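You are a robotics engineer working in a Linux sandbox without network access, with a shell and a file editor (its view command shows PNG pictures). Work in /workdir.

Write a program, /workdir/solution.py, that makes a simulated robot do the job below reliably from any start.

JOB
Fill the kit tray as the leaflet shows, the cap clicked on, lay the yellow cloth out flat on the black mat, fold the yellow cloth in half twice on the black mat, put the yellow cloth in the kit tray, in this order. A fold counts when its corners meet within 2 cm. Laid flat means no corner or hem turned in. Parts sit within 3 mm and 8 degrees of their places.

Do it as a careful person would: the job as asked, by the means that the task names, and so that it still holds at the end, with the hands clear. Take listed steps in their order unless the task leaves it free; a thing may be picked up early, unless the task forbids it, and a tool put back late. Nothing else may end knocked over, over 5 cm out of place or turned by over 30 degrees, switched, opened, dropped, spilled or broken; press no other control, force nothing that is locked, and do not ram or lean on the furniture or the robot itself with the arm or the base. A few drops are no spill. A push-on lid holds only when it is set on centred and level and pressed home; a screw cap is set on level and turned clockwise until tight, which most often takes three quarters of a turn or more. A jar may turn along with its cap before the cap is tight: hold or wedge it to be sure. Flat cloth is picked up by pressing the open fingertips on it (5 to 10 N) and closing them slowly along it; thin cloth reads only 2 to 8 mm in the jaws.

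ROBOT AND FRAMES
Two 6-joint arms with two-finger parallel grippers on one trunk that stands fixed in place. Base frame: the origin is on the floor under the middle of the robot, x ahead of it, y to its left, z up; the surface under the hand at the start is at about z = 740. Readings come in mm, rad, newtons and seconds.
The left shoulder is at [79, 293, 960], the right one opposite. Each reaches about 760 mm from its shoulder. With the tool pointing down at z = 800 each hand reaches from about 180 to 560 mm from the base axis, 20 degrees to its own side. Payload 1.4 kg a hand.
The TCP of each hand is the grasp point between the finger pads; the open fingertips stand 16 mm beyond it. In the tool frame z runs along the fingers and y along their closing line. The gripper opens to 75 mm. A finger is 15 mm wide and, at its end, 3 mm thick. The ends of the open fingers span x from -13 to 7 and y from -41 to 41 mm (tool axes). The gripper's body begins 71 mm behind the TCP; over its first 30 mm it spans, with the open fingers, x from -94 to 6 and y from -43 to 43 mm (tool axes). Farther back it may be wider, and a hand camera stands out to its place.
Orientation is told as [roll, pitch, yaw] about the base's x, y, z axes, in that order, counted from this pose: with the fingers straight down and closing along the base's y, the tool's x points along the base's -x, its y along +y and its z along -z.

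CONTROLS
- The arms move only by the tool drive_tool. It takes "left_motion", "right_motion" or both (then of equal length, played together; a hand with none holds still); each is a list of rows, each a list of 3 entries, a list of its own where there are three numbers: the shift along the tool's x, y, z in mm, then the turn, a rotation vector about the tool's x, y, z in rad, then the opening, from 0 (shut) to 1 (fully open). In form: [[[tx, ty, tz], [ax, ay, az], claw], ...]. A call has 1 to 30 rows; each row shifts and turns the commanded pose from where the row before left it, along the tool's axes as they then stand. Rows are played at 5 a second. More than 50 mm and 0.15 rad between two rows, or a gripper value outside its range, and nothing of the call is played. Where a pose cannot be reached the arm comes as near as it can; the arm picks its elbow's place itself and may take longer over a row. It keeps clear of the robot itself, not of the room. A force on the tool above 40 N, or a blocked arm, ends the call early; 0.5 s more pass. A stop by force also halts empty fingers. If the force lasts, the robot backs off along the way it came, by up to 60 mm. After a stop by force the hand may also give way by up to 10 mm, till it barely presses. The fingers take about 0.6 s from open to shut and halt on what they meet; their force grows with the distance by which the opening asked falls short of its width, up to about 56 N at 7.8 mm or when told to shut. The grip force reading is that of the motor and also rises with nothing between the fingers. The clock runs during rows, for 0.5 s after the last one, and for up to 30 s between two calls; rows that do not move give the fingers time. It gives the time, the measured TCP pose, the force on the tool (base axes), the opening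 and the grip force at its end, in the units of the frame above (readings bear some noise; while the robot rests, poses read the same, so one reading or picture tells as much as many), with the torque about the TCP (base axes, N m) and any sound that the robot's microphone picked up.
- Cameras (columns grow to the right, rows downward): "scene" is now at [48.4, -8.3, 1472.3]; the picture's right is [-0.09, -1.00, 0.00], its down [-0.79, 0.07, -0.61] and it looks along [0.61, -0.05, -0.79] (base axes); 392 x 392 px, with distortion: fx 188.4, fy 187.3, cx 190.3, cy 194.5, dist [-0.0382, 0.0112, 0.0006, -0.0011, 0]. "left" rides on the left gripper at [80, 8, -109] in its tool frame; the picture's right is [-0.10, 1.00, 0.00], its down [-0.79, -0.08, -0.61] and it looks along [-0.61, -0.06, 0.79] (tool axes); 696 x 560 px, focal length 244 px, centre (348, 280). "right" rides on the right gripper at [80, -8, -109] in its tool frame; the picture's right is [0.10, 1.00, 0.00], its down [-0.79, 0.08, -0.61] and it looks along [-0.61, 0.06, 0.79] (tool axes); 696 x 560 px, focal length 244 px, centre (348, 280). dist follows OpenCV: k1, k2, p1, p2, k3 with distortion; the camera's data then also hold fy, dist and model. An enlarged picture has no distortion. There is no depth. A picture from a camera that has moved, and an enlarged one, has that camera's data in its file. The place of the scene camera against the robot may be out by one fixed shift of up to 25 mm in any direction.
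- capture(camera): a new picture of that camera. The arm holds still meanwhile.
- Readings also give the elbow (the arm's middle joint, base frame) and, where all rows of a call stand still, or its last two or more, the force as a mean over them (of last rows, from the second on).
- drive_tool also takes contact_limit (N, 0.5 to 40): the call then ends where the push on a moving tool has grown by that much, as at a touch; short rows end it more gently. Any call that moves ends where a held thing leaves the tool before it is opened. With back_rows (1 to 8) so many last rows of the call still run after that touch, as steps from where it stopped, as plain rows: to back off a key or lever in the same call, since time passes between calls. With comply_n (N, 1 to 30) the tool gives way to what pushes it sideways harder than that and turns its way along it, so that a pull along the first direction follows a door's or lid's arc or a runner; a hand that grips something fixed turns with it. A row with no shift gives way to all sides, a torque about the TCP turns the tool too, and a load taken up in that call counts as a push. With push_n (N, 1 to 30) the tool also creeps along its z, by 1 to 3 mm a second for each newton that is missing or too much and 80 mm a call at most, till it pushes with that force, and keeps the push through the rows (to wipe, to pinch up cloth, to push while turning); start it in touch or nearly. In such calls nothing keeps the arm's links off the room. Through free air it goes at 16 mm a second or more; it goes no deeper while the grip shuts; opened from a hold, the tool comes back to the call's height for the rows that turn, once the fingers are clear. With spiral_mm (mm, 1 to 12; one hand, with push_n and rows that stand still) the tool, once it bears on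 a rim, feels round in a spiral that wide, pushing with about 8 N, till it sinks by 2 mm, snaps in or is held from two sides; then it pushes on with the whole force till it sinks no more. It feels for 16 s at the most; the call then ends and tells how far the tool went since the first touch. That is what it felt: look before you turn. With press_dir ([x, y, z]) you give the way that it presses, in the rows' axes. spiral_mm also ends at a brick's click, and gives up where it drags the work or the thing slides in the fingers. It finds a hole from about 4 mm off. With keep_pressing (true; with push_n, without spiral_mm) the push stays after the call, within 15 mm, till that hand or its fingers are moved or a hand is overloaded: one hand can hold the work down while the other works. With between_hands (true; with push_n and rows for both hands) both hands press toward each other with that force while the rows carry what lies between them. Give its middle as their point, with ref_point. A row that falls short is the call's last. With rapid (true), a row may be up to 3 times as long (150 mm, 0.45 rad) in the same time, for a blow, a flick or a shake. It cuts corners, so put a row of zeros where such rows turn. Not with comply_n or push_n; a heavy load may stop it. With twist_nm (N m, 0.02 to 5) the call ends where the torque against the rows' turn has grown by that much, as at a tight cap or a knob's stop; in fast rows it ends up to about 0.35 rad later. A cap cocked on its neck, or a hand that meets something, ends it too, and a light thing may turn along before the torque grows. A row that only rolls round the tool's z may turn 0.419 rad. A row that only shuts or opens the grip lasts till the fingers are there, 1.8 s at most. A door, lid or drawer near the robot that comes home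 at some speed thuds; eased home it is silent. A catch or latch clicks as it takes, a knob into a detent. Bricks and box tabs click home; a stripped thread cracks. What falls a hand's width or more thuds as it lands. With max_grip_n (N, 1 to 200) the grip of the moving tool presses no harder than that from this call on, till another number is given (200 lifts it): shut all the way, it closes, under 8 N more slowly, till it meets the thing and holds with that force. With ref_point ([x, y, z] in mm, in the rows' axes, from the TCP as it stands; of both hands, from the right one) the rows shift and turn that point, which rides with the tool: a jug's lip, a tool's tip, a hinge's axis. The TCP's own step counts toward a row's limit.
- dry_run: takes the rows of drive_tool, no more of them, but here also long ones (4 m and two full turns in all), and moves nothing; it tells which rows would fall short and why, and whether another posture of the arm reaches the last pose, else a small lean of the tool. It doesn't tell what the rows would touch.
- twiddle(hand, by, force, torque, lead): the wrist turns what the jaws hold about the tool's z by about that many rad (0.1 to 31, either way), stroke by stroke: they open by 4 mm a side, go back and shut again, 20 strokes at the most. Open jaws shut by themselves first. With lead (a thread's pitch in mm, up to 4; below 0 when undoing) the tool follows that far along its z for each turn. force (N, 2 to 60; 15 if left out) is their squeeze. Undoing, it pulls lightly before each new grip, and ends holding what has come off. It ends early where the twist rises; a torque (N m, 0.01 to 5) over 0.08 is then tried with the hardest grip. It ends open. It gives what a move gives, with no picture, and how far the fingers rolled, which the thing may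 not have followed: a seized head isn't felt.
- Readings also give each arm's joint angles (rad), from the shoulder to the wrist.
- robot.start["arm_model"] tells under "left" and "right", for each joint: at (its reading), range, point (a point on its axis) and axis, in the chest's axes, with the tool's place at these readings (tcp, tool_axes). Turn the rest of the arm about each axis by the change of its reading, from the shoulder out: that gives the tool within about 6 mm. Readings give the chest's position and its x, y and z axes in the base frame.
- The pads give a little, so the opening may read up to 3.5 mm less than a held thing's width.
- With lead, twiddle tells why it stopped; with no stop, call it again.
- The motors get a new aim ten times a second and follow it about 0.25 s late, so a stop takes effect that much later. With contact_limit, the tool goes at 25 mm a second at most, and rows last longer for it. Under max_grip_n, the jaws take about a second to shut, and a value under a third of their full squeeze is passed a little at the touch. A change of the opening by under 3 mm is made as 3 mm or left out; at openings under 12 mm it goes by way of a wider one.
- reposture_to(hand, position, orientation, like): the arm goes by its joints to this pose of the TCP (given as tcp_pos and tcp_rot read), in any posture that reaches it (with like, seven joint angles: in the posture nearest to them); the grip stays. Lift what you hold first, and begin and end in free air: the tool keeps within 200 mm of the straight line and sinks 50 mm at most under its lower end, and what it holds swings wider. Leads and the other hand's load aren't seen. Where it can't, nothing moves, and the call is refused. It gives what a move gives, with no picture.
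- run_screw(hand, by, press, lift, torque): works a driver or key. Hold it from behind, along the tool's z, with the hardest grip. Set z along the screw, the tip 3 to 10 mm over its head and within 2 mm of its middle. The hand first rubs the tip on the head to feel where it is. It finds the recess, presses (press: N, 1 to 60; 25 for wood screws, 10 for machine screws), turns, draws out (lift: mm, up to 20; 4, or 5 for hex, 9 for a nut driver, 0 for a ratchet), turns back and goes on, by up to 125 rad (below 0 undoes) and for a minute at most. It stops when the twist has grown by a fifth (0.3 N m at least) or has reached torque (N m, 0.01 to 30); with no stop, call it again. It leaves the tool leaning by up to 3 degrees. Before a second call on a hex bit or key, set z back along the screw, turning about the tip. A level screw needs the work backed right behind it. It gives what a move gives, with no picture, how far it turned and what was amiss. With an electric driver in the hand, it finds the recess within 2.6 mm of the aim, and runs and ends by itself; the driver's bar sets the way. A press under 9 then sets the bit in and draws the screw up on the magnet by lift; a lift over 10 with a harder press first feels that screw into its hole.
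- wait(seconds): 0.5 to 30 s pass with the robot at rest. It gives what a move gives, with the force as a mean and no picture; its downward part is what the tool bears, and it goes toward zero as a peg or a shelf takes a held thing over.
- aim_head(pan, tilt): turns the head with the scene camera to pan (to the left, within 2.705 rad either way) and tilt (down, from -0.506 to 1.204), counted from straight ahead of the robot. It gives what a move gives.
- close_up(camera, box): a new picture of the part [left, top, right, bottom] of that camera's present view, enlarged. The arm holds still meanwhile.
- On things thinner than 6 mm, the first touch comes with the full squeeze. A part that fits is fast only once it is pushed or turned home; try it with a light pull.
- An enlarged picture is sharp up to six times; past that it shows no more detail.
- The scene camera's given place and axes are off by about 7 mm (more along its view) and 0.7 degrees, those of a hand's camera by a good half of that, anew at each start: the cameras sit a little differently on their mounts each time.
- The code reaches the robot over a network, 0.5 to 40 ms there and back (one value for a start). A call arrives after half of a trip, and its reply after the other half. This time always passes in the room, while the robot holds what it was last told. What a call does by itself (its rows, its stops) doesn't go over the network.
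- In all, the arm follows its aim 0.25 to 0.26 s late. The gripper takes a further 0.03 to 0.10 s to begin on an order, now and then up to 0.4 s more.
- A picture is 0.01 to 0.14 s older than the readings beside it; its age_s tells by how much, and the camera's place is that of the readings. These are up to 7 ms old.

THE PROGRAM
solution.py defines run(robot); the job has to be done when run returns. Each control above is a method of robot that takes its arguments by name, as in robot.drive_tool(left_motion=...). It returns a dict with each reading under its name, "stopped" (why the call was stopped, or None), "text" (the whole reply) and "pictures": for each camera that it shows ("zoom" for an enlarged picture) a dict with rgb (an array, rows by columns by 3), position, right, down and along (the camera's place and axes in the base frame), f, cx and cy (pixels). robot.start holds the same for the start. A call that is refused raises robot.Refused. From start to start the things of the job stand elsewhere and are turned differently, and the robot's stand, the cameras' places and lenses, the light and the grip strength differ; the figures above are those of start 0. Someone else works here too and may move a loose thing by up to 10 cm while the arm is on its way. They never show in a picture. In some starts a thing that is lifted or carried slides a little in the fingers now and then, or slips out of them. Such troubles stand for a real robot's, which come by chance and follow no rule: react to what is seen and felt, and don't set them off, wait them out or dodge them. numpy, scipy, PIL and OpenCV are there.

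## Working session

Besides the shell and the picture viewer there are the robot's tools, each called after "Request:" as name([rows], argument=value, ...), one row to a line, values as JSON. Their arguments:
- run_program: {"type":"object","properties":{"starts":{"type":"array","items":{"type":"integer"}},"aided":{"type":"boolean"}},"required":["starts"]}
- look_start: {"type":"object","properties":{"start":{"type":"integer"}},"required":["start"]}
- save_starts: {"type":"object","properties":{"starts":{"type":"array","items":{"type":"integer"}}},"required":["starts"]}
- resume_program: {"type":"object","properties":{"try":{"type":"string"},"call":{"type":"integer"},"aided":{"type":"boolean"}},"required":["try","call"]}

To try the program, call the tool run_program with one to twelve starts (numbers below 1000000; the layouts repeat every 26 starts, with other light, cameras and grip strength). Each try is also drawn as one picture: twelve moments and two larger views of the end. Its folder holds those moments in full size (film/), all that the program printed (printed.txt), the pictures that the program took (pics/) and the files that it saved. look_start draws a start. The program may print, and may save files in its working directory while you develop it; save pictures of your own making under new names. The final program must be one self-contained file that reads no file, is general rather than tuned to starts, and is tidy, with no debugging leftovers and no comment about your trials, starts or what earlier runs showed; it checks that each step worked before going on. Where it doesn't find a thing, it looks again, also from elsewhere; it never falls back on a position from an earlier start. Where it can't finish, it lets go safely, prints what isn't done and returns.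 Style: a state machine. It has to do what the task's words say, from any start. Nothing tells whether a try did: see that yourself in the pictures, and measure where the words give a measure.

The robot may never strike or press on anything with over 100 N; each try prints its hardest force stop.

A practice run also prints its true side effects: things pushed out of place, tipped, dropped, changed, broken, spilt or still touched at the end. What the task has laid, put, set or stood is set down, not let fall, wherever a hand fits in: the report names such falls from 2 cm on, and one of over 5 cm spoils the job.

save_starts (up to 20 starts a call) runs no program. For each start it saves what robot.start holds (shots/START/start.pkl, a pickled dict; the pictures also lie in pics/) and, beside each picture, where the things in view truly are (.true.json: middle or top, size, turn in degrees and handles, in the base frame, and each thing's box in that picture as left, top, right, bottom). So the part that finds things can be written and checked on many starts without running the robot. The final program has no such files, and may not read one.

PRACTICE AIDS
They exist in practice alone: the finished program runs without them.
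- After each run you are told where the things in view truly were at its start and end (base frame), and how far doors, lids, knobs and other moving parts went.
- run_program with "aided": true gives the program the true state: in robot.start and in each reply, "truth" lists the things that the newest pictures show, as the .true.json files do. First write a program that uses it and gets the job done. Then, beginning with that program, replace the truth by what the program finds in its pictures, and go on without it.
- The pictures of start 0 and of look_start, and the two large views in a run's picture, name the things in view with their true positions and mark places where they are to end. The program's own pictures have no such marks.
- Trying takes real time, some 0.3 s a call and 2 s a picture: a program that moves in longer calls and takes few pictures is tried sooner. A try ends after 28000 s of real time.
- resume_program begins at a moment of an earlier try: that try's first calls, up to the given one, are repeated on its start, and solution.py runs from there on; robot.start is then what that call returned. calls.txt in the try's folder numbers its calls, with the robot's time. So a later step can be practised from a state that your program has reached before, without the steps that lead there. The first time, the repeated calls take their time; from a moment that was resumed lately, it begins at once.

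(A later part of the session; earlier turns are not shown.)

```bash
cd /workdir; cat src/59_parts.py
```

```text
# ---------------------------------------------------------------- handling the parts

class Hold:
    """A way for an arm to hold a part: the hand's axes, and the TCP's place against the part's foot."""

    def __init__(self, arm, part, pose, axes, offset):
        self.arm, self.part, self.pose, self.axes, self.offset = arm, part, pose, axes, offset


class PartHands:
    """Picks up the parts, stands them on the bench, and puts them in their places."""

    TILTS = np.r_[np.arange(-9, 11) * 0.1, 1.1, 1.15]
    STAND_OFF = 70.0

    def __init__(self, rig, bench):
        self.rig, self.bench = rig, bench
        self.part = self.inside = None

    def holds(self, arm, part, pose, rise):
        """For each tilt of the hand against the part: the cost (inf if there is none), axes and offset of the best hold."""
        foot, axis = pose
        swings = np.arange(-9, 10) * 0.2 if axis[2] > 0.7 else np.zeros(2)
        facings = at(towards(heading(foot[:2] - arm.base) + swings), -TABLE_Z) if axis[2] > 0.7 else np.array([UP, -UP])
        tilts = self.TILTS[:, None, None]
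        x, z = -facings * np.cos(tilts) - axis * np.sin(tilts), facings * np.sin(tilts) - axis * np.cos(tilts)
        axes = np.stack([x, np.cross(z, x), z], -1)
        # The fingertips stay above the foam; the flattest holds, for far parts, take them high up and by the fingertips.
        along = (3 if part is CAP else Tray.FOAM - Tray.FLOOR + 5) + TIP * np.cos(tilts) + 10 * np.abs(np.sin(tilts))
        position = foot + np.where(tilts > 1.05, axis * min(part.height - 12, 55) - z * 9, axis * along)
        position = position + UP * np.maximum(tcp_for(at([0, 0], 3), axes) - position, 0)
        outward = at(unit(foot[:2] - arm.base) * 6, -TABLE_Z)
        stations = np.array([position + outward, position + UP * rise, position - z * self.STAND_OFF])
        room = arm.rough_joints(stations, axes)[1].min(0)
        good, clear = room > 0.08, np.zeros(room.shape)
        ignore = (part.name, "foam", "near rim", "far rim") + ("spray",) * (part is CAP and rise > 30)
        clear[good] = self.rig.clearance(stations[:, good], axes[good], ignore, skim=8, gap=2 * part.radius + 22).min(0)
        cost = 0.06 * swings ** 2 + 0.04 / np.maximum(room, 0.01) + 3 / np.maximum(clear, 0.1)
        cost = np.where(good & (clear > 5), cost, np.inf)
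        best = np.arange(len(cost)), cost.argmin(1)
        return cost[best] + 0.5 * (self.TILTS - 0.25) ** 2, axes[best], position[best] - foot

    def plan(self, part, source, target, rise):
        """The cost and the holds at both ends for taking a part from one pose to another with one hand."""
        best = (np.inf, None, None)
        for arm in self.rig.arms:
            ends = [self.holds(arm, part, source, 25), self.holds(arm, part, target, rise)]
            cost = ends[0][0] + ends[1][0]
            i = cost.argmin()
            if cost[i] < best[0]:
                best = (cost[i], *(Hold(arm, part, pose, end[1][i], end[2][i]) for pose, end in zip((source, target), ends)))
        return best

    def seat_cost(self, part, tray):
        """How awkward it is, at best, to put the part in its place in a tray that stands so."""
        foot = at(tray.hole((SPRAY if part is CAP else part).name), Tray.FLOOR + CAP_SEAT * (part is CAP))
        return min(self.holds(arm, part, (foot, UP), 40)[0].min() for arm in self.rig.arms)

    def free_spots(self, part):
        """Places on and behind the mat where a part can stand well apart from everything else."""
        spots = self.rig.mat.world(np.stack(grid(np.arange(-110, 241, 50), np.arange(-150, 151, 50)), -1))
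        gaps = [norm(np.maximum(np.abs(frame.local(spots)) - half, 0))
                for name, (frame, half, _) in self.rig.obstacles.items() if name != part.name]
        gaps.append(norm(spots[:, None] - self.bench.cloth).min(1))
        return spots[np.min(gaps, 0) > 50]

    def plan_relay(self, part, spots, target):
        """Like plan, by way of that one of the spots from which the part is best taken on to the target."""
        source, best = self.bench.poses[part], (np.inf, None, None)
        for xy in spots:
            cost, *holds = self.plan(part, source, (at(xy), UP), 25)
            if cost < 2 * best[0]:
                cost = 0.3 * cost + min(self.plan(part, (at(xy), UP), target, 40)[0], 10 + norm(xy - target[0][:2]) / 100)
                best = min(best, (cost + norm(xy - source[0][:2]) / 3000, *holds), key=lambda option: option[0])
        return best

    def sight(self, hold):
        """Look at the part from before it; its pose, or None."""
        arm, part = hold.arm, hold.part
        around = np.vstack([part.hull(*hold.pose) + np.r_[offset, 0] for offset in box_corners([18, 18])])
        return (self.bench.spot(part, self.rig.hand_zoom(arm, around), hold.pose[0], 35)
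                or self.bench.spot(part, self.rig.hand_view(arm), hold.pose[0]))

    def pick(self, hold):
        """True if the hand has lifted the part."""
        rig, arm, part, axes = self.rig, hold.arm, hold.part, hold.axes
        back, opening = axes[:, 2] * self.STAND_OFF, (2 * part.radius + 22) / FULL_GAP
        rig.park(rig.other(arm))
        rig.swing({arm: rig.joint_path(arm, [(hold.pose[0] + hold.offset - back, axes)])[0]}, claws={arm: opening})
        pose = self.sight(hold)
        log('   sight', part.name, pose and (pose[0] - hold.pose[0]).round(1))
        if pose is None or norm(pose[0] - hold.pose[0]) > 20 or pose[1] @ hold.pose[1] < 0.97:
            return False
        position = pose[0] + hold.offset
        position = next((position - axes[:, 2] * short for short in (0, 3) if arm.reach((position - axes[:, 2] * short, axes), 0.03) is not None),
                        position - axes[:, 2] * 6)
        rig.line(arm, (position - back * 0.7, axes), (position - back * 0.2, axes), step=12)
        rig.line(arm, (position, axes), step=7)
        rig.settle(arm, within=3)
        rig.grip({arm: 0}, 7, max_grip_n=30)
        hand = arm.pose
        log('   gap', arm.gap, 'miss', (hand[0] - position).round(1))
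        self.part = part
        if abs(arm.gap - 2 * part.radius + 1) > 4:
            self.release(arm)
            return False
        self.bench.put(part, None)
        self.take_in(arm, ((pose[0] - hand[0]) @ hand[1] * [1, 0, 1], unit(pose[1] @ hand[1] * [1, 0, 1])))
        return rig.shift(arm, UP * 25, step=8)

    def take_in(self, arm, inside):
        """Note the part's pose in the tool's axes."""
        self.inside, arm.load = inside, self.part.balls(*inside)

    def held(self, hand):
        return hand[0] + hand[1] @ self.inside[0], hand[1] @ self.inside[1]

    def hand_for(self, axes, pose):
        """The hand's pose, with about these axes, that brings the held part to this pose."""
        axis = axes @ self.inside[1]
        axes = rot(unit(np.cross(axis, pose[1])) * np.arccos(np.clip(axis @ pose[1], -1, 1))) @ axes
        return pose[0] - axes @ self.inside[0], axes

    def measure(self, arm, part):
        """See how the part sits in the fingers; gives the picture, or None if the part is not there."""
        view = self.rig.hand_zoom(arm, part.hull(*self.held(arm.pose)), 20)
        hand, (foot, axis) = view.hand, self.inside
        grip = -(foot @ axis)

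        def pose(x):
            turned = rot([x[4], x[3], 0]) @ axis
            return hand[0] + hand[1] @ (foot + (axis - turned) * grip + x[:3]), hand[1] @ turned

        slips = np.array([np.r_[axis * down + np.cross([0, 1, 0], axis) * out, turn, 0]
                          for down, out, turn in zip(*grid(np.arange(-6, 19, 3), np.arange(-6, 7, 3), np.arange(-3, 4) * 0.1))])
        scores = part.scores(view, *map(np.array, zip(*map(pose, slips))))
        fits = [part.fit(view, lambda x: pose(slip + x), [2.5, 0.4, 2.5, 0.03, 0.005], 4) for slip in (np.zeros(5), slips[scores.argmax()])]
        (seen, direction), share = fits[int(fits[1][1] > fits[0][1] + 0.15)]
        log('   in hand', ((seen - hand[0]) @ hand[1] - foot).round(1), np.degrees(np.cross(axis, direction @ hand[1])).round(1), [round(f[1], 2) for f in fits]); SNAP(view, part.name)
        if share < 0.4:
            return None
        self.take_in(arm, ((seen - hand[0]) @ hand[1], direction @ hand[1]))
        return view

    def release(self, arm):
        rig = self.rig
        arm.relax()
        rig.grip({arm: arm.claw}, 1)
        rig.grip({arm: (2 * self.part.radius + 20) / FULL_GAP}, 4, max_grip_n=200)
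        self.part, arm.load = None, np.empty((0, 4))
        position, axes = arm.goal
        rig.line(arm, (position - axes[:, 2] * self.STAND_OFF, axes), step=12)

    def bring(self, hold, height):
        """Carry the part to this height above its new place; False if it was lost on the way."""
        rig, arm = self.rig, hold.arm
        rig.swing({arm: rig.joint_path(arm, [self.hand_for(hold.axes, (hold.pose[0] + UP * height, hold.pose[1]))])[0]}, step=25)
        return arm.gap > 2 * hold.part.radius - 6

    def set_down(self, hold):
        rig, arm, part = self.rig, hold.arm, hold.part
        if not self.bring(hold, 25):
            return False
        self.measure(arm, part)
        rig.line(arm, self.hand_for(hold.axes, (hold.pose[0] + UP * 8, hold.pose[1])), step=8)
        rig.line(arm, self.hand_for(hold.axes, (hold.pose[0] - UP * 5, hold.pose[1])), step=3)
        self.bench.put(part, (at(self.held(arm.pose)[0]), hold.pose[1]))
        self.release(arm)
        return True

    def put_aside(self, arm):
        """Stand the held part on the nearest free spot that the hand can serve."""
        position, axes = arm.pose
        for xy in sorted(self.free_spots(self.part), key=lambda spot: norm(spot - position[:2])):
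            for turn in heading(xy - arm.base) - heading(axes[:2, 2] - axes[:2, 0]) + np.array([0, 0.5, -0.5, 1, -1]):
                there, turned = self.hand_for(rot_z(turn) @ axes, (at(xy), UP))
                stations = there + np.array([0 * UP, UP * 30, -turned[:, 2] * self.STAND_OFF])
                if self.rig.allows(arm, stations, np.array([turned] * 3), clear=4, skim=8).all():
                    return self.set_down(Hold(arm, self.part, (at(xy), UP), turned, None))
        return False

    def mouth(self, arm, part):
        """The middle of the rim that the held part has to pass, as the hand's camera shows it, or None."""
        rig, tray = self.rig, self.bench.tray
        if part is CAP:
            foot, axis = self.bench.poses[SPRAY]
            view = rig.hand_zoom(arm, SPRAY.hull(foot + axis * 12, axis))
            view.hide(CAP.hull(*self.held(view.hand)))
            view.hide(at(foot[:2] + box_corners([19, 19]), 18), 0)
            (seen, axis), share = SPRAY.fit(view, lambda x: (foot + x[:3], rot([x[3], x[4], 0]) @ UP), [6, 6, 3, 0.015, 0.015], 8)
            log('   spray', (seen - foot).round(1), np.degrees(axis[:2]).round(1), round(share, 2)); SNAP(view)
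            return seen + axis * COLLAR if share > 0.4 else None
        view = rig.hand_zoom(arm, tray.foam_corners())
        for other, place in [(part, self.held(view.hand)), *self.bench.poses.items()]:
            view.hide(other.hull(*place), 3)
        seen, rise, share = tray.fitted(view, 10, 3)
        log('   hole', (seen.hole(part.name) - tray.hole(part.name)).round(1), round(rise, 1), round(share, 2)); SNAP(view)
        return at(seen.hole(part.name), Tray.FOAM + rise) if share > 0.35 else None

    def landing(self, q, arm, height):
        """Where the held part's foot comes to a height if the shoulder alone lowers it, and how each joint moves that point."""
        position, tool, axes, points = arm.true_chain(q)
        foot = self.held((position, tool))[0]
        slopes = np.cross(axes, foot - points)
        fall = slopes[1] / slopes[1, 2]
        return foot + fall * (height - foot[2]), (slopes - np.outer(slopes[:, 2], fall))[:, :2], slopes[1, 2]

    def hover(self, hold, mouth, height):
        """Come down to this height, to where the shoulder alone would lower the part on to the mouth."""
        arm = hold.arm
        point = mouth + UP * height
        point = point + mouth - self.landing(self.rig.joint_path(arm, [self.hand_for(hold.axes, (point, UP))])[0], arm, mouth[2])[0]
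        self.rig.line(arm, *[self.hand_for(hold.axes, (point + UP * rise, UP)) for rise in (8, 0)], step=5)

    def dip(self, arm, mouth, depth):
        """Line the part up over the mouth and lower it by the shoulder alone; True once it is in by this depth."""
        rig = self.rig
        for n in range(16):
            point, slopes, _ = self.landing(arm.q, arm, mouth[2])
            turns = np.zeros(6)
            turns[[0, 3]] = np.linalg.solve(slopes[[0, 3]].T, (mouth - point)[:2])
            turns *= np.abs(turns) * norm(slopes) > 0.5 + 0.02 * n
            if not turns.any():
                break
            arm.nudge(turns)
            rig.grip({arm: arm.claw}, 1)
        point, _, lever = self.landing(arm.q, arm, mouth[2])
        log('   lined up', n, (point - mouth)[:2].round(1), 'height', round(self.held(arm.pose)[0][2] - mouth[2], 1))
        start = np.r_[arm.aim[0], arm.q[1], arm.aim[2:]]
        height = self.held(arm.pose)[0][2] - mouth[2]
        for below in np.arange(depth - 2, depth + 13, 3.5):
            end = start - np.eye(6)[1] * (height + below) / lever
            rig.play({arm: np.linspace(arm.aim, end, 2 + int(abs((end - arm.aim)[1] * lever) / 4))[1:]})
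            if self.held(arm.pose)[0][2] < mouth[2] - depth:
                break
        log('   dipped', below, (self.held(arm.pose)[0] - mouth).round(1), arm.force); TRUTH(G['part'])
        return self.held(arm.pose)[0][2] < mouth[2] - depth

    def gauge(self, arm, part):
        """With the part resting on the rim, its distance from the camera can be told exactly."""
        mouth, view = self.mouth(arm, part), self.measure(arm, part)
        if mouth is None or view is None:
            return False
        foot = self.held(view.hand)[0]
        ray = foot + unit((view.position - foot) * [1, 1, 0]) * part.radius - view.position
        foot = foot + ray * np.clip((mouth[2] - foot[2]) / ray[2], -0.06, 0.06)
        log('   by touch', (foot - mouth).round(1), 'moved', (foot - self.held(view.hand)[0]).round(1))
        self.take_in(arm, ((foot - view.hand[0]) @ view.hand[1], self.inside[1]))
        return True

    def insert(self, hold):
        """Set the part lightly on its hole, or the cap on the spray, with a better aim each time, until it goes home."""
        rig, arm, part = self.rig, hold.arm, hold.part
        G['part'] = part
        depth, height = (COLLAR - CAP_SEAT, 18) if part is CAP else (Tray.FOAM - Tray.FLOOR, 8)
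        if not self.bring(hold, depth + height + 10) or self.measure(arm, part) is None:
            return False
        for lead in (0, 0, 0, 1.2, -1.2, 0, 2.2, -2.2, 0):
            mouth = self.mouth(arm, part)
            if mouth is not None:
                self.hover(hold, mouth, height)
                mouth = self.mouth(arm, part)
            if mouth is None:
                return False
            mouth = mouth + unit((mouth - arm.camera(arm.pose)[0]) * [1, 1, 0]) * lead
            if part is CAP:
                self.dip(arm, mouth + UP * 10, 1)
            if self.dip(arm, mouth, 4):
                break
            found = self.gauge(arm, part)
            arm.relax()
            rig.shift(arm, UP * (height + 10), step=6)
            if not found:
                return False
        else:
            return False
        if not self.press_home(arm, part, mouth[2] - depth):
            return False
        self.bench.put(part, self.bench.seat(part))
        self.release(arm)
        return True

    def press_home(self, arm, part, level):
        """Lower the part to its seat; the cap is pressed until it snaps on."""
        rig, snaps = self.rig, self.rig.snaps
        arm.relax()
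        rig.shift(arm, UP * (level - 2 - self.held(arm.pose)[0][2]), step=4)
        log('   in', round(self.held(arm.pose)[0][2] - level, 1), arm.force, rig.snaps - snaps)
        for force in (6, 10, 15, 22) if part is CAP else (3, 6):
            if rig.snaps > snaps or part is not CAP and self.held(arm.pose)[0][2] < level + 2.5:
                break
            rig.play({arm: np.linspace(arm.aim, arm.q + arm.give(arm.q, -UP * force), 4)[1:]})
            log('   pressed', force, round(self.held(arm.pose)[0][2] - level, 1), arm.force, rig.snaps - snaps)
        TRUTH(part)
        return part is not CAP or rig.snaps > snaps


class Drag:
    """A way for an arm to slide the tray to a target, holding it by a wall of its bed."""

    WALLS = ([([x, y], np.pi / 2) for x in (-92.5, 92.5) for y in (-95, -65, -35, -5)]
             + [([x, -122.5], 0.0) for x in (-60, -20, 20, 60)])
    OPENING = 30.0

    def __init__(self, rig, tray, target):
        self.rig, self.target, self.cost = rig, target, np.inf
        self.trays = [Tray(tray.xy + (target.xy - tray.xy) * share, tray.yaw + wrap(target.yaw - tray.yaw) * share)
                      for share in np.linspace(0, 1, 6)]
        index, turns, tilts = grid(range(len(self.WALLS)), [0, np.pi], np.arange(-8, 9) * 0.1)
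        spots, along = (np.array(values)[index] for values in zip(*self.WALLS))
        axes = np.array([hand_axes(tray.yaw + along + turns, tilts) for tray in self.trays])
        positions = tcp_for(np.array([at(tray.world(spots), 13) for tray in self.trays]), axes)
        loose = [part.name for part in PARTS if not part.name in rig.obstacles or (np.abs(tray.local(rig.obstacles[part.name][0].xy)) > Tray.HALF).any()]
        clear = np.minimum(rig.clearance(positions[0], axes[0], ["bed", "near rim", "far rim", "end rim"] + loose, skim=10, gap=self.OPENING),
                           rig.clearance(positions[-1], axes[-1], [*tray.obstacles(), *(part.name for part in PARTS)], skim=10, gap=self.OPENING))
        for arm in rig.arms:
            room = np.minimum(*(arm.rough_joints(positions - axes[..., 2] * back, axes)[1].min(0) for back in (-8, 60)))
            cost = np.where((room > 0.1) & (clear > 8), 0.5 * tilts ** 2 + 0.08 / np.maximum(room, 0.01) + 3 / np.maximum(clear, 1), np.inf)
            if cost.min() < self.cost:
                self.cost, self.arm = cost.min(), arm
                self.poses = list(zip(positions[:, cost.argmin()], axes[:, cost.argmin()]))

    def sweeps(self, part, xy):
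        """Whether the tray or the hand would come near the part if it stood at these places."""
        balls = Arm.hand_balls(self.OPENING)
        centres = np.vstack([position + balls[:, :3] @ axes.T for position, axes in self.poses])
        beyond = np.stack(np.broadcast_arrays(norm(xy[..., None, :] - centres[:, :2]) - part.radius, centres[:, 2] - TABLE_Z - part.height), -1)
        by_hand = (norm(np.maximum(beyond, 0)) - np.tile(balls[:, 3], len(self.poses))).min(-1)
        by_tray = np.min([norm(np.maximum(np.abs(tray.local(xy)) - Tray.HALF, 0)) for tray in self.trays], 0) - part.radius
        return np.minimum(by_hand, by_tray) < 22

    def run(self):
        """True if the hand got hold of the wall and slid it all the way."""
        rig, arm = self.rig, self.arm
        position, axes = self.poses[0]
        rig.park(rig.other(arm))
        rig.swing({arm: rig.joint_path(arm, [(position - axes[:, 2] * 60, axes)])[0]}, claws={arm: self.OPENING / FULL_GAP})
        view = rig.hand_zoom(arm, self.trays[0].foam_corners())
        seen, _, share = self.trays[0].fitted(view, 12, 3)
        offset = seen.world(self.trays[0].local(position)) - position[:2]
        log('   tray seen', offset.round(1), round(share, 2)); SNAP(view)
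        if norm(offset) > 8 and share > 0.35:
            return False
        rig.line(arm, (position, axes), step=8)
        rig.settle(arm, within=3)
        rig.grip({arm: 0}, 7, max_grip_n=45)
        log('   wall', arm.gap, (arm.pose[0] - position).round(1))
        done = 2 < arm.gap < 9 and rig.line(arm, *self.poses[1:], step=8)
        arm.relax()
        rig.grip({arm: self.OPENING / FULL_GAP}, max_grip_n=200)
        rig.shift(arm, -arm.goal[1][:, 2] * 60, step=12)
        return done
```

```bash
cd /workdir; cat src/00_head.py src/20_arm.py src/30_rig.py
```

```text
"""Pack the screen care kit: parts into the foam, cap on, cloth flat, folded twice, into the tray.

Lengths are in mm and angles in rad. The world frame is the base frame as the scene camera first
sees the mat in it; both arms and all cameras are calibrated against the mat's edges.
"""
import functools
import itertools

import cv2
import numpy as np
from scipy import ndimage, optimize
from scipy.spatial.transform import Rotation

HANDS = ("left", "right")
TABLE_Z = 740.0
UP = np.array([0.0, 0.0, 1.0])
TOOL_DOWN = np.diag([-1.0, 1.0, -1.0])
FULL_GAP = 75.0
TIP = 16.0                                  # the fingertips stand this far beyond the TCP
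MAT_HALF = np.array([155.0, 175.0])         # along the bench's depth and width


class Trouble(Exception):
    """A step could not be done."""


# ---------------------------------------------------------------- one arm

class Arm:
    """An arm's kinematics, with the errors of its readings as they are learnt from pictures."""

    # Joint offsets, give of the joints under the hand's weight, the arm's mount, the camera's mount.
    USUAL = np.r_[np.zeros(6), 0, 0.02, 0.03, 0.11, 0.11, 0, np.zeros(12)]
    SPREAD = np.r_[0.015, 0.015, 0.025, 0.05, 0.03, 0.07, 1e-4, 0.015, 0.02, 0.04, 0.05, 0.03,
                   20, 20, 8, 0.015, 0.02, 0.02, 5, 4, 5, 0.008, 0.008, 0.008]
    PLAY = np.r_[[0.8] * 3, [0.002] * 3]
    STIFFNESS = np.array([80, 80, 80, 20, 20, 20]) * 1000.0
    # Balls (x, y, z, radius in the tool's axes) that cover the hand behind its fingertips, and its camera.
    HAND = np.array([[-20, -20, -45, 26], [-20, 20, -45, 26], [-18, -24, -88, 30], [-18, 24, -88, 30],
                     [-68, -24, -88, 30], [-68, 24, -88, 30], [-44, 0, -130, 38], [-44, 0, -170, 38], [-44, 0, -225, 40],
                     [10, 0, -135, 16], [45, 0, -125, 16], [86, 0, -116, 26]], float)
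    FINGER = np.array([[-9, 2, 10, 7], [1, 2, 10, 7], [-16, 4, -8, 9], [-1, 4, -8, 9], [-25, 6, -28, 11], [-4, 6, -28, 11],
                       [-34, 9, -50, 15], [-8, 9, -50, 15]], float)

    def __init__(self, name, start):
        model = start["arm_model"][name]
        self.name, self.side = name, 1 if name == "left" else -1
        self.joints = [i for i, axis in enumerate(model["axis"]) if any(axis)]
        chest = np.array(start["chest position"], float)
        self.axis = unit(np.array(model["axis"])[self.joints])
        self.point = np.array(model["point"])[self.joints] + chest
        self.home = np.array(model["at"])[self.joints]
        self.limits = np.array(model["range"])[self.joints]
        self.rest = (np.array(model["tcp"]) + chest, Rotation.from_matrix(np.array(model["tool_axes"]).T).as_matrix())
        self.base = self.point[0, :2]
        self.measure_links()
        self.error = self.USUAL.copy()
        self.doubt = np.diag(self.SPREAD ** 2)
        self.sightings, self.tip_rays = [], None
        self.q = self.home.copy()
        self.update(start)
        self.lens = View(start["pictures"][name])
        position, axes = self.reading
        self.mount = (axes.T @ (self.lens.position - position), axes.T @ self.lens.axes)
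        self.friction = np.array([3.0, 11.0, 7.0, 5.0, 6.0, 4.0]) / 1000
        self.claw = self.gap / FULL_GAP
        self.load = np.empty((0, 4))
        self.rest_here()

    def rest_here(self):
        """Go on from where the hand is; the robot's own commanded pose is then known only roughly."""
        self.aim, self.lead = self.q.copy(), np.zeros(6)
        self.command, self.in_step = self.reading, False

    def relax(self):
        """Aim at where the joints are, so that the hand presses on nothing."""
        self.aim, self.lead = self.q.copy(), np.zeros(6)

    def nudge(self, turns):
        """Lead the joints that are to turn a little further than before, until they slip."""
        senses = np.sign(turns)
        strain = np.maximum(senses * (self.aim + self.lead - self.q) + 0.0015, 0.6 * self.friction + 0.6 * np.abs(turns))
        self.aim = np.where(senses, self.q + turns, self.aim)
        self.lead = np.where(senses, senses * strain - turns, self.lead)

    def row_to(self, q, claw):
        """The next row for drive_tool; it leads each moving joint by as much as its friction holds it back."""
        moved = q - self.aim
        self.lead = self.lead + np.minimum(np.abs(moved) / 0.004, 1) * (self.friction * np.sign(moved) - self.lead)
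        self.aim, self.claw = q, float(np.clip(claw, 0, 1))
        step = twist_between(self.command, self.chain(np.clip(q + self.lead, *self.limits.T))[:2])
        step = step / max(1, norm(step[:3]) / 48, norm(step[3:]) / 0.145)
        axes, self.command = self.command[1], shifted(self.command, step)
        return [(step[:3] @ axes).tolist(), (step[3:] @ axes).tolist(), self.claw]

    def give(self, q, force):
        """How far the joints' aims must lie beyond a touch at q for the hand to push with this force."""
        position, _, axes, points = self.true_chain(q)
        return np.cross(axes, position - points) @ force / self.STIFFNESS

    def measure_links(self):
        position, tool = self.rest
        wrist = self.point[5] + self.axis[5] * ((self.point[4] - self.point[5]) @ self.axis[5])
        self.wrist = (wrist - position) @ tool
        self.lengths = norm(np.diff(np.vstack([self.point[1:4], wrist]), axis=0))
        self.home_angles = self.link_angles(position, tool)[0]
        nudged = [self.link_angles(*self.chain(q)[:2])[0] for q in self.home + 0.05 * np.eye(6)]
        self.senses = np.sign(np.diag(wrap(nudged - self.home_angles)))

    def update(self, reply):
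        name = self.name
        axes = Rotation.from_euler("xyz", reply[name + "_tcp_rot"]).as_matrix() @ TOOL_DOWN
        self.reading = (np.array(reply[name + "_tcp_pos"], float), axes)
        self.q = self.solve(self.reading, np.array(reply[name + "_joint angles"])[self.joints], self.chain)[0]
        self.gap = float(reply[name + "_finger_gap"])
        self.force = np.array(reply[name + "_contact_force"], float)

    def chain(self, q):
        """TCP, tool axes, joint axes and joint points as the robot itself reckons them."""
        turn, shift = np.eye(3), np.zeros(3)
        axes, points = np.empty((6, 3)), np.empty((6, 3))
        for i, angle in enumerate(q - self.home):
            axes[i], points[i] = turn @ self.axis[i], turn @ self.point[i] + shift
            turn = turn @ rot(self.axis[i] * angle)
            shift = points[i] - turn @ self.point[i]
        return turn @ self.rest[0] + shift, turn @ self.rest[1], axes, points

    def levers(self, q):
        position, tool, axes, points = self.chain(q)
        arms = (position + tool @ [-25, 0, -130] - points) / 1000
        return axes[:, 1] * arms[:, 0] - axes[:, 0] * arms[:, 1]

    def true_chain(self, q):
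        """The same in the world, where they truly are."""
        e = self.error
        position, tool, axes, points = self.chain(q + e[:6] + e[6:12] * self.levers(q))
        turn, pivot = rot(e[15:18]), self.point[0]
        return (turn @ (position - pivot) + pivot + e[12:15], turn @ tool, axes @ turn.T,
                (points - pivot) @ turn.T + pivot + e[12:15])

    def solve(self, pose, q, chain):
        """Joint angles near q for a pose, and whether they reach it."""
        weight = np.array([1, 1, 1, 200, 200, 200.0])
        for _ in range(25):
            position, tool, axes, points = chain(q)
            miss = twist_between((position, tool), pose) * weight
            if np.abs(miss).max() < 0.05:
                return q, True
            slope = np.vstack([np.cross(axes, position - points).T, axes.T]) * weight[:, None]
            step = np.linalg.solve(slope.T @ slope + 20 * np.eye(6), slope.T @ miss)
            moved = np.clip(q + step / max(1, np.abs(step).max() / 0.5), *self.limits.T)
            if np.abs(moved - q).max() < 2e-4:
                return moved, np.abs(miss).max() < 0.3
            q = moved
        return q, False

    def link_angles(self, position, tool):
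        """The angles that the links make for any number of poses, and whether the arm is long enough."""
        wrist = position + tool @ self.wrist - self.point[0]
        azimuth = np.arctan2(wrist[..., 1], wrist[..., 0])
        out = np.stack([np.cos(azimuth), np.sin(azimuth), 0 * azimuth], -1)
        across = np.cross(UP, out)
        fingers = tool[..., 2]
        bend = np.sum(fingers * across, -1)
        hand = unit(fingers - bend[..., None] * across)
        hinge = np.cross(across, hand)
        upper, fore, palm = self.lengths
        span = wrist - palm * hand + self.point[0] - self.point[1, 2] * UP
        span = np.sum((span - np.r_[self.base, 0]) * out, -1) - norm(self.point[1, :2] - self.base), span[..., 2]
        cosine = (span[0] ** 2 + span[1] ** 2 - upper ** 2 - fore ** 2) / (2 * upper * fore)
        elbow = np.arccos(np.clip(cosine, -1, 1))
        shoulder = np.arctan2(*span) - np.arctan2(fore * np.sin(elbow), upper + fore * np.cos(elbow))
        pitch = np.arctan2(np.sum(hand * out, -1), hand[..., 2]) - shoulder - elbow
        roll = np.arctan2(-np.sum(hinge * tool[..., 1], -1), np.sum(hinge * tool[..., 0], -1))
        return np.stack([azimuth, shoulder, elbow, pitch, np.arcsin(np.clip(bend, -1, 1)), roll], -1), np.abs(cosine) < 1

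    def rough_joints(self, position, tool):
        """Joint readings, to a degree or so, for any number of true poses, and the room that they leave."""
        turn = rot(self.error[15:18])
        position = (position - self.point[0] - self.error[12:15]) @ turn + self.point[0]
        angles, within = self.link_angles(position, turn.T @ tool)
        q = self.home + self.senses * wrap(angles - self.home_angles) - self.error[:6]
        return q, np.where(within, self.room(q), -1.0)

    def reach(self, pose, margin=0.06):
        """Joint readings that truly give this pose with room to spare, or None."""
        q, room = self.rough_joints(*pose)
        if room < margin - 0.1:
            return None
        q, reached = self.solve(pose, np.clip(q, *self.limits.T), self.true_chain)
        return q if reached and self.room(q) >= margin else None

    def room(self, q):
        """How far the joints are from their ends, and the elbow from being stretched."""
        ends = np.minimum(q - self.limits[:, 0], self.limits[:, 1] - q)
        return np.minimum(ends.min(-1), q[..., 2] - 0.3)

    @property
    def pose(self):
        return self.true_chain(self.q)[:2]

    @property
    def goal(self):
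        """Where the hand was last sent."""
        return self.true_chain(self.aim)[:2]

    @property
    def camera_mount(self):
        return shifted(self.mount, self.error[18:])

    def camera(self, pose):
        position, axes = self.camera_mount
        return pose[0] + pose[1] @ position, pose[1] @ axes

    def place(self, view):
        """Give a picture of this hand's camera its true pose, and the hand's."""
        view.hand = self.true_chain(view.q)[:2]
        view.position, view.axes = self.camera(view.hand)

    def joints_in(self, view):
        """The joint readings at which a picture of this hand's camera was taken."""
        axes = view.axes @ self.mount[1].T
        return self.solve((view.position - axes @ self.mount[0], axes), self.q, self.chain)[0]

    def camera_slope(self, q):
        """The camera's pose, and how it changes with each of the errors."""
        position, tool, axes, points = self.true_chain(q)
        camera = self.camera((position, tool))
        joints = np.vstack([np.cross(axes, camera[0] - points).T, axes.T])
        base = np.eye(6)
        base[:3, 3:] = np.cross(np.eye(3), camera[0] - points[0]).T
        return camera, np.hstack([joints, joints * self.levers(q), base, np.kron(np.eye(2), tool)])

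    def note(self, q, camera, information):
        play = np.diag(self.PLAY ** 2)
        self.sightings.append((q, camera, np.linalg.solve(np.eye(6) + information @ play, information)))

    def agreeing(self):
        """How many of the sightings the calibration explains."""
        misses = [(twist_between(self.camera_slope(q)[0], camera), information) for q, camera, information in self.sightings]
        return sum(miss @ information @ miss < 60 for miss, information in misses)

    def refit(self):
        """Fit the errors to the sightings; those that disagree with the rest count less and less."""
        for tolerance in (1e5, 1e4, 1e3, 300, 100, 30, 30):
            normal = np.diag(self.SPREAD ** -2.0)
            pull = normal @ (self.USUAL - self.error)
            for q, camera, information in self.sightings:
                reckoned, slope = self.camera_slope(q)
                miss = twist_between(reckoned, camera)
                weighted = slope.T @ information / (1 + miss @ information @ miss / tolerance) ** 2
                normal, pull = normal + weighted @ slope, pull + weighted @ miss
            if self.tip_rays is not None:
                miss = self.tip_misfit(self.error[18:])
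                slope = np.zeros((len(miss), len(self.error)))
                slope[:, 18:] = np.array([(self.tip_misfit(self.error[18:] + d) - miss) / 1e-4
                                          for d in np.eye(6) * 1e-4]).T
                normal, pull = normal + slope.T @ slope, pull - slope.T @ miss
            self.doubt = np.linalg.inv(normal)
            self.error = self.error + self.doubt @ pull

    def tip_directions(self, twist):
        """Where the open fingertips' near corners lie for a camera that sits off its mount by twist."""
        position, axes = shifted(self.mount, twist)
        local = (np.array([[6.0, -38.7, TIP], [6.0, 38.7, TIP]]) - position) @ axes
        return local[:, :2] / local[:, 2:]

    def tip_misfit(self, twist):
        return (self.tip_directions(twist) - self.tip_rays).ravel() / 0.001

    def fingers(self, gap):
        """Corner points, in the tool's axes, of the two fingers and of the gripper's body."""
        finger = np.array([[6, 0, TIP], [6, 3, TIP], [-13, 0, TIP], [-13, 3, TIP],
                           [8, 0, -62], [8, 20, -62], [-50, 0, -62], [-50, 20, -62]]) + [0, gap / 2, 0]
        body = np.array(list(itertools.product([8, -94], [-58, 58], [-62, -135])), float)
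        return finger, finger * [1, -1, 1], body

    def outline(self, pose, gap=FULL_GAP):
        """Points on the fingers, the gripper's body and the camera, in the world."""
        camera = self.mount[0] + np.array(list(itertools.product([-22, 22], repeat=3)))
        return pose[0] + np.vstack(self.fingers(gap) + (camera,)) @ pose[1].T

    def hulls(self):
        """Point sets whose convex hulls cover the whole arm as it stands."""
        position, tool, _, points = self.true_chain(self.q)
        cube = np.array(list(itertools.product([-1, 1], repeat=3)), float)
        hulls = [position + part @ tool.T for part in self.fingers(self.gap)]
        mount = position + tool @ [-10, 0, -125]
        links = [(points[0], points[1], 50), (points[1], points[2], 42), (points[2], points[3], 50),
< truncated lines 290-409 >
...       if not off or not self.play({arm: [arm.aim] for arm in off}):
                return

    def swing_path(self, arm, start, end, step):
        """A path by the joints that sinks no lower than the line between its ends."""
        heights = [arm.true_chain(q)[0][2] for q in (start, end)]
        for count in itertools.count(1):
            path = [start + (end - start) * i / count for i in range(count + 1)]
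            poses = [arm.chain(q)[:2] for q in path]
            twists = np.array([twist_between(a, b) for a, b in zip(poses, poses[1:])])
            if norm(twists[:, :3]).max() < step and norm(twists[:, 3:]).max() < 0.105:
                break
        for i in range(1, count):
            position, axes = arm.true_chain(path[i])[:2]
            lack = heights[0] + (heights[1] - heights[0]) * i / count - position[2]
            raised = arm.reach((position + UP * lack, axes), -0.02) if lack > 0 else None
            path[i] = path[i] if raised is None else raised
        return path[1:]

    @staticmethod
    def raised(arm, q, rise):
        """Joint readings with the hand higher by rise, and drawn in as far as that takes."""
        position, axes = arm.true_chain(q)[:2]
        inward = np.r_[unit(arm.base - position[:2]), 0]
        lifted = (arm.reach((position + UP * rise + inward * pull, axes), 0.0) for pull in np.arange(0, 2 * rise, 15))
        return next((found for found in lifted if found is not None), q)

    def route(self, arm, end, step, gap):
        """A path by the joints on which the hand and its load keep clear of what stands about."""
        best = (-np.inf, None)
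        for first, last in sorted(itertools.product((0, 50, 100, 160), repeat=2), key=sum):
            stops = [arm.aim, self.raised(arm, arm.aim, first), self.raised(arm, end, last), end]
            path = [q for a, b in zip(stops, stops[1:]) if a is not b for q in self.swing_path(arm, a, b, step)] or [end]
            dense = np.linspace([arm.aim] + path[:-1], path, 4).swapaxes(0, 1).reshape(-1, 6)
            positions, axes = map(np.array, zip(*(arm.true_chain(q)[:2] for q in dense)))
            gaps = self.clearance(positions, axes, gap=gap, load=arm.load)
            from_ends = [gaps[i] - 4 + 0.15 * norm(positions - positions[i]) for i in (0, -1)]
            spare = (gaps - np.minimum(np.min(from_ends, 0), 22)).min()
            if spare > best[0]:
                best = (spare, path)
            if spare >= 0:
                break
        return best[1]

    def in_turns(self, left, right):
        """The two arms' paths, with pauses where they would come too near each other; None if there is no way."""
        balls = [[arm.balls(q) for q in path] for arm, path in zip(self.arms, (left, right))]
        gaps = np.array([[ball_gap(a, b) for b in balls[1]] for a in balls[0]])
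        least = min(20.0, gaps[0, 0] - 3, gaps[-1, -1] - 3)
        ways = {(0, 0): []}
        for i, j in zip(*np.nonzero(gaps >= least)):
            before = [ways[cell] for cell in ((i - 1, j), (i, j - 1), (i - 1, j - 1)) if cell in ways]
            if before:
                ways[i, j] = min(before, key=len) + [(i, j)]
        way = ways.get((len(left) - 1, len(right) - 1))
        return way and {self.left: [left[i] for i, _ in way], self.right: [right[j] for _, j in way]}

    def swing(self, goals, step=34.0, claws=None):
        """Take hands through free air to joint readings."""
        self.sync(*goals)
        gaps = {arm: max(arm.gap, (claws or {}).get(arm, 0) * FULL_GAP) for arm in goals}
        paths = self.in_turns(*[[arm.aim] + (self.route(arm, goals[arm], step, gaps[arm]) if arm in goals else [])
                                for arm in self.arms])
        if paths is None:
            raise Trouble("the arms are in each other's way")
        if not self.play({arm: paths[arm] for arm in goals}, claws):
            raise Trouble("an arm was stopped on its way: " + str(self.reply["stopped"]))
        for arm in goals:
            lag = np.clip(arm.aim - arm.q, -0.01, 0.01) * arm.lead / arm.friction
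            arm.friction = np.clip(arm.friction + 0.15 * lag * arm.in_step, 0.001, 0.03)

    def park(self, *arms):
        """Swing the arms out to their sides, high above the bench."""
        self.swing({arm: np.array([-1.15, -0.1, 1.8, 1.35, 1.57, 0.0]) for arm in arms})

    def clearance(self, positions, axes, ignore=(), wall=None, skim=0.0, gap=None, load=()):
        """For any number of hand poses, how far the hand keeps from the bench, the trunk and what stands about.

        A wall (a point and a normal) is an upright plane that the hand has to stay in front of.
        The bench counts as lower by skim. The fingertips count only if their gap is given."""
        hand = np.vstack([Arm.HAND if gap is None else Arm.hand_balls(gap), *load])
        centres = positions[..., None, :] + hand[:, :3] @ np.swapaxes(axes, -1, -2)
        beam = self.shelf().max(0)
        gaps = [centres[..., 2] - TABLE_Z + skim, norm(np.maximum(centres - beam, 0)[..., ::2]), norm(centres[..., :2]) - 90]
        gaps += [norm(centres[..., :2] - arm.base) - 75 for arm in self.arms]
        if wall is not None:
            gaps.append((centres[..., :2] - wall[0]) @ wall[1])
        for name, (frame, half, height) in self.obstacles.items():
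            if name not in ignore:
                beyond = np.concatenate([np.abs(frame.local(centres)) - half, centres[..., 2:] - TABLE_Z - height], -1)
                gaps.append(norm(np.maximum(beyond, 0)))
        return (np.min(gaps, 0) - hand[:, 3]).min(-1)

    def allows(self, arm, positions, axes, room=0.12, clear=12.0, **options):
        positions = np.broadcast_to(positions, axes.shape[:-1])
        good = np.array(arm.rough_joints(positions, axes)[1] > room)
        good[good] = self.clearance(positions[good], axes[good], **options) > clear
        return good

    def apart(self, left, right):
        """The gap between the two arms at these joint readings."""
        return ball_gap(self.left.balls(left), self.right.balls(right))

    def hand_view(self, arm, box=None):
        if box is None:
            view = View(self.robot.capture(camera=arm.name)["pictures"][arm.name])
        else:
            view = View(self.robot.close_up(camera=arm.name, box=[int(v) for v in box])["pictures"]["zoom"])
        view.q = arm.joints_in(view)
        arm.place(view)
        for part in arm.fingers(arm.gap):
            view.hide(view.hand[0] + part @ view.hand[1].T, view.f * 0.012)
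        return view

    def hand_zoom(self, arm, points, margin=6):
        """A picture of a hand's camera, enlarged round these points."""
        whole = arm.lens
        pixels = whole.project(points, arm.camera(arm.pose))
        size = np.array(whole.gray.shape[::-1])
        half = size / 2 * np.clip(((np.ptp(pixels, axis=0) + 2 * margin) / size).max(), 1 / 6, 1)
        middle = np.clip((pixels.min(0) + pixels.max(0)) / 2, half, size - half)
        return self.hand_view(arm, np.rint(np.r_[middle - half, middle + half]))

    def learn_from(self, arm, views, slack):
        """Fit the arm's calibration anew to the mat's edges in these pictures."""
        turns = np.vstack([np.zeros(3), np.eye(3), -np.eye(3)]) * slack
        arm.sightings = []
        for view in views:
            arm.place(view)
            fits = [fit_to_mat(view, self.mat, slack, np.r_[0, 0, 0, turn]) for turn in turns]
            camera, information, counts = max(fits, key=lambda fit: fit[2].sum())
            if np.sum(counts >= 10) >= 3 and counts.sum() >= 70:
                arm.note(view.q, camera, information)
        arm.refit()

    def aim_head(self, xy):
        offset = at(xy) - self.scene["position"]
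        self.heard(self.robot.aim_head(pan=heading(offset), tilt=float(np.arctan2(-offset[2], norm(offset[:2])))))
        self.scene = self.robot.capture(camera="scene")["pictures"]["scene"]

    def scene_view(self, points=None):
        """An undistorted picture of the scene camera, enlarged round these points."""
        whole = View(self.scene)
        size = np.array(whole.gray.shape[::-1])
        box = np.r_[0, 0, size]
        if points is not None:
            pixels = whole.project(points, shifted((whole.position, whole.axes), self.scene_error))
            half = np.clip(np.ptp(pixels, axis=0).max() / 2 + 2, size.min() / 12, size.min() / 2)
            middle = np.clip((pixels.min(0) + pixels.max(0)) / 2, half, size - half)
            box = np.r_[middle - half, middle + half]
        view = View(self.robot.close_up(camera="scene", box=[int(round(v)) for v in box])["pictures"]["zoom"])
        view.position, view.axes = shifted((view.position, view.axes), self.scene_error)
        for arm in self.arms:
            for hull in arm.hulls():
                view.hide(hull)
        view.hide(self.shelf(12))
        return view

    def shelf(self, margin=0):
        """Corners of the beam that carries the two arms."""
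        shift = np.mean([arm.error[12:15] for arm in self.arms], 0)
        top = self.left.point[0, 2] - 20
        return shift + np.array(list(itertools.product([-120, 160 + margin], [-420, 420], [top - 60, top])))

    def locate_mat(self):
        """Find the mat with the scene camera and calibrate that camera on it."""
        for spot in ([430, 0], [430, 250], [430, -250]):
            self.aim_head(spot)
            self.mat = find_mat(self.scene_view(at(Frame(spot, 0).world(box_corners([330, 560])))))
            if self.mat is None:
                continue
            self.aim_head(self.mat.world([80, 60]))
            view = self.scene_view(at(self.mat.world(box_corners(MAT_HALF + 50))))
            camera, _, counts = fit_to_mat(view, self.mat, 0.02)
            if np.sum(counts >= 10) >= 3:
                self.scene_error = twist_between((view.position, view.axes), camera)
                return
        raise Trouble("the black mat was not found")

    def survey_poses(self, arm, count, seed):
        """Joint readings, as unlike as can be, from which the hand's camera sees much of the mat."""
        generator = np.random.default_rng(seed)
        outline = at(polygon_samples(self.mat.world(box_corners(MAT_HALF)), 8)[0])
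        candidates = []
        for _ in range(4000):
            xy = arm.base + generator.uniform(230, 620) * towards(
                heading(self.mat.xy - arm.base) + generator.uniform(-0.9, 0.9))
            yaw = heading(xy - arm.base) + generator.uniform(-1.4, 1.4)
            pose = (at(xy, generator.uniform(150, 300)),
                    hand_axes(yaw, generator.uniform(-0.3, 0.8)) @ rot([generator.uniform(-0.45, 0.45), 0, 0]))
            position, axes = arm.camera(pose)
            local = (outline - position) @ axes
            u, v = (local[:, :2] / np.maximum(local[:, 2:], 1)).T
            seen = (np.abs(u) < 1.25) & (v > -1.0) & (v < np.where(np.abs(u) < 0.6, 0.0, 0.3))
            hand = arm.outline(pose)
            if (seen.reshape(4, -1).sum(1).min() < 3 or seen.sum() < 22 or hand[:, 2].min() < TABLE_Z + 130
                    or hand[:, 0].min() < 190 or self.mat.local(hand)[:, 0].max() > 300):
                continue
            q = arm.reach(pose, 0.15)
            if q is not None:
                candidates.append((q, arm.camera_slope(q)[1] / arm.PLAY[:, None]))
            if len(candidates) >= 90:
                break
        normal, chosen = np.linalg.inv(arm.doubt), []
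        while candidates and len(chosen) < count:
            gains = [np.linalg.slogdet(normal + slope.T @ slope)[1] for _, slope in candidates]
            q, slope = candidates.pop(int(np.argmax(gains)))
            normal = normal + slope.T @ slope
            chosen.append(q)
        return chosen

    def locate_fingers(self, arm):
        """Learn how the camera sits on the hand from the fingertips, held up before the room's walls."""
        brightest = 0
        for swing, wrist in itertools.product((0.0, 0.4, -0.5, -1.0), (0.2, -0.3)):
            self.swing({arm: np.array([swing, -0.3, 1.9, wrist, 1.57, 0.0])}, claws={arm: 1.0})
            view = self.hand_view(arm, [248, 190, 448, 350])
            brightest = np.maximum(brightest, view.gray)
            arm.tip_rays = fingertip_rays(brightest, view, arm.tip_directions(np.zeros(6)))
            if arm.tip_rays is not None:
                return arm.refit()

    def calibrate(self, arm):
        """Look at the mat from several postures until they agree on the arm's errors."""
        views = []
        for seed in range(3):
            poses = self.survey_poses(arm, 7, seed)
            while poses:
                self.swing({arm: poses.pop(int(np.argmin([np.abs(q - arm.aim).max() for q in poses])))})
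                views.append(self.hand_view(arm))
            for slack in (0.08, 0.05, 0.02, 0.01):
                self.learn_from(arm, views, slack)
            if arm.agreeing() >= 6:
                return views
        raise Trouble(f"the {arm.name} camera does not show the mat")


def fingertip_rays(gray, view, expected):
    """Directions, in the camera's axes, of the two fingertips where they stand before a light ground."""
    gray = cv2.GaussianBlur(gray, (0, 0), 1.0)
    dark, light = np.percentile(gray[-len(gray) // 5:], 10), np.percentile(gray, 75)
    shade = np.clip((gray - dark) / (light - dark) * 2.5 - 0.4, 0, 1)
    size = int(0.04 * view.f)
    half = size // 2
    v, u = np.mgrid[-5 * size:5 * size + 1, -3 * size:3 * size + 1]
    rays = []
    for side, ray in zip((-1, 1), expected):
        # A fingertip is the point of a long dark wedge that leans inwards.
        across, near = u * side, np.maximum(np.abs(u), np.abs(v)) <= size
        finger = (v > 2) & (across > 0.05 * v - 3) & (across < 0.5 * v)
        ground = near & ((v < -3) | (across < -0.3 * v - size / 3) | (across > v + size / 3))
        kernel = ground / ground.sum() - finger / finger.sum() - (finger & near) / (finger & near).sum()
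        score = cv2.filter2D(shade, -1, kernel.astype(np.float32))
        score[:, np.abs((np.arange(gray.shape[1]) - view.centre[0]) / view.f - ray[0]) > 0.1] = 0
        score[:size] = score[-size:] = 0
        row, column = np.unravel_index(score.argmax(), score.shape)
        if score[row, column] < 0.75:
            return None
        patch = shade[row - half:row + half, column - half:column + half] < 0.5
        labels = ndimage.label(patch)[0]
        rows, columns = np.nonzero(patch & (labels == labels[-1, half + side * half // 4]))
        if len(rows) == 0 or rows.min() == 0:
            return None
        point = rows < rows.min() + 0.008 * view.f
        tip = np.array([column + columns[point].mean(), row + rows.min() - 0.5]) - half
        rays.append((tip - view.centre) / view.f)
    spread = np.abs(np.diff(rays - expected, axis=0))
    return np.array(rays) if (spread < [0.14, 0.03]).all() else None
```

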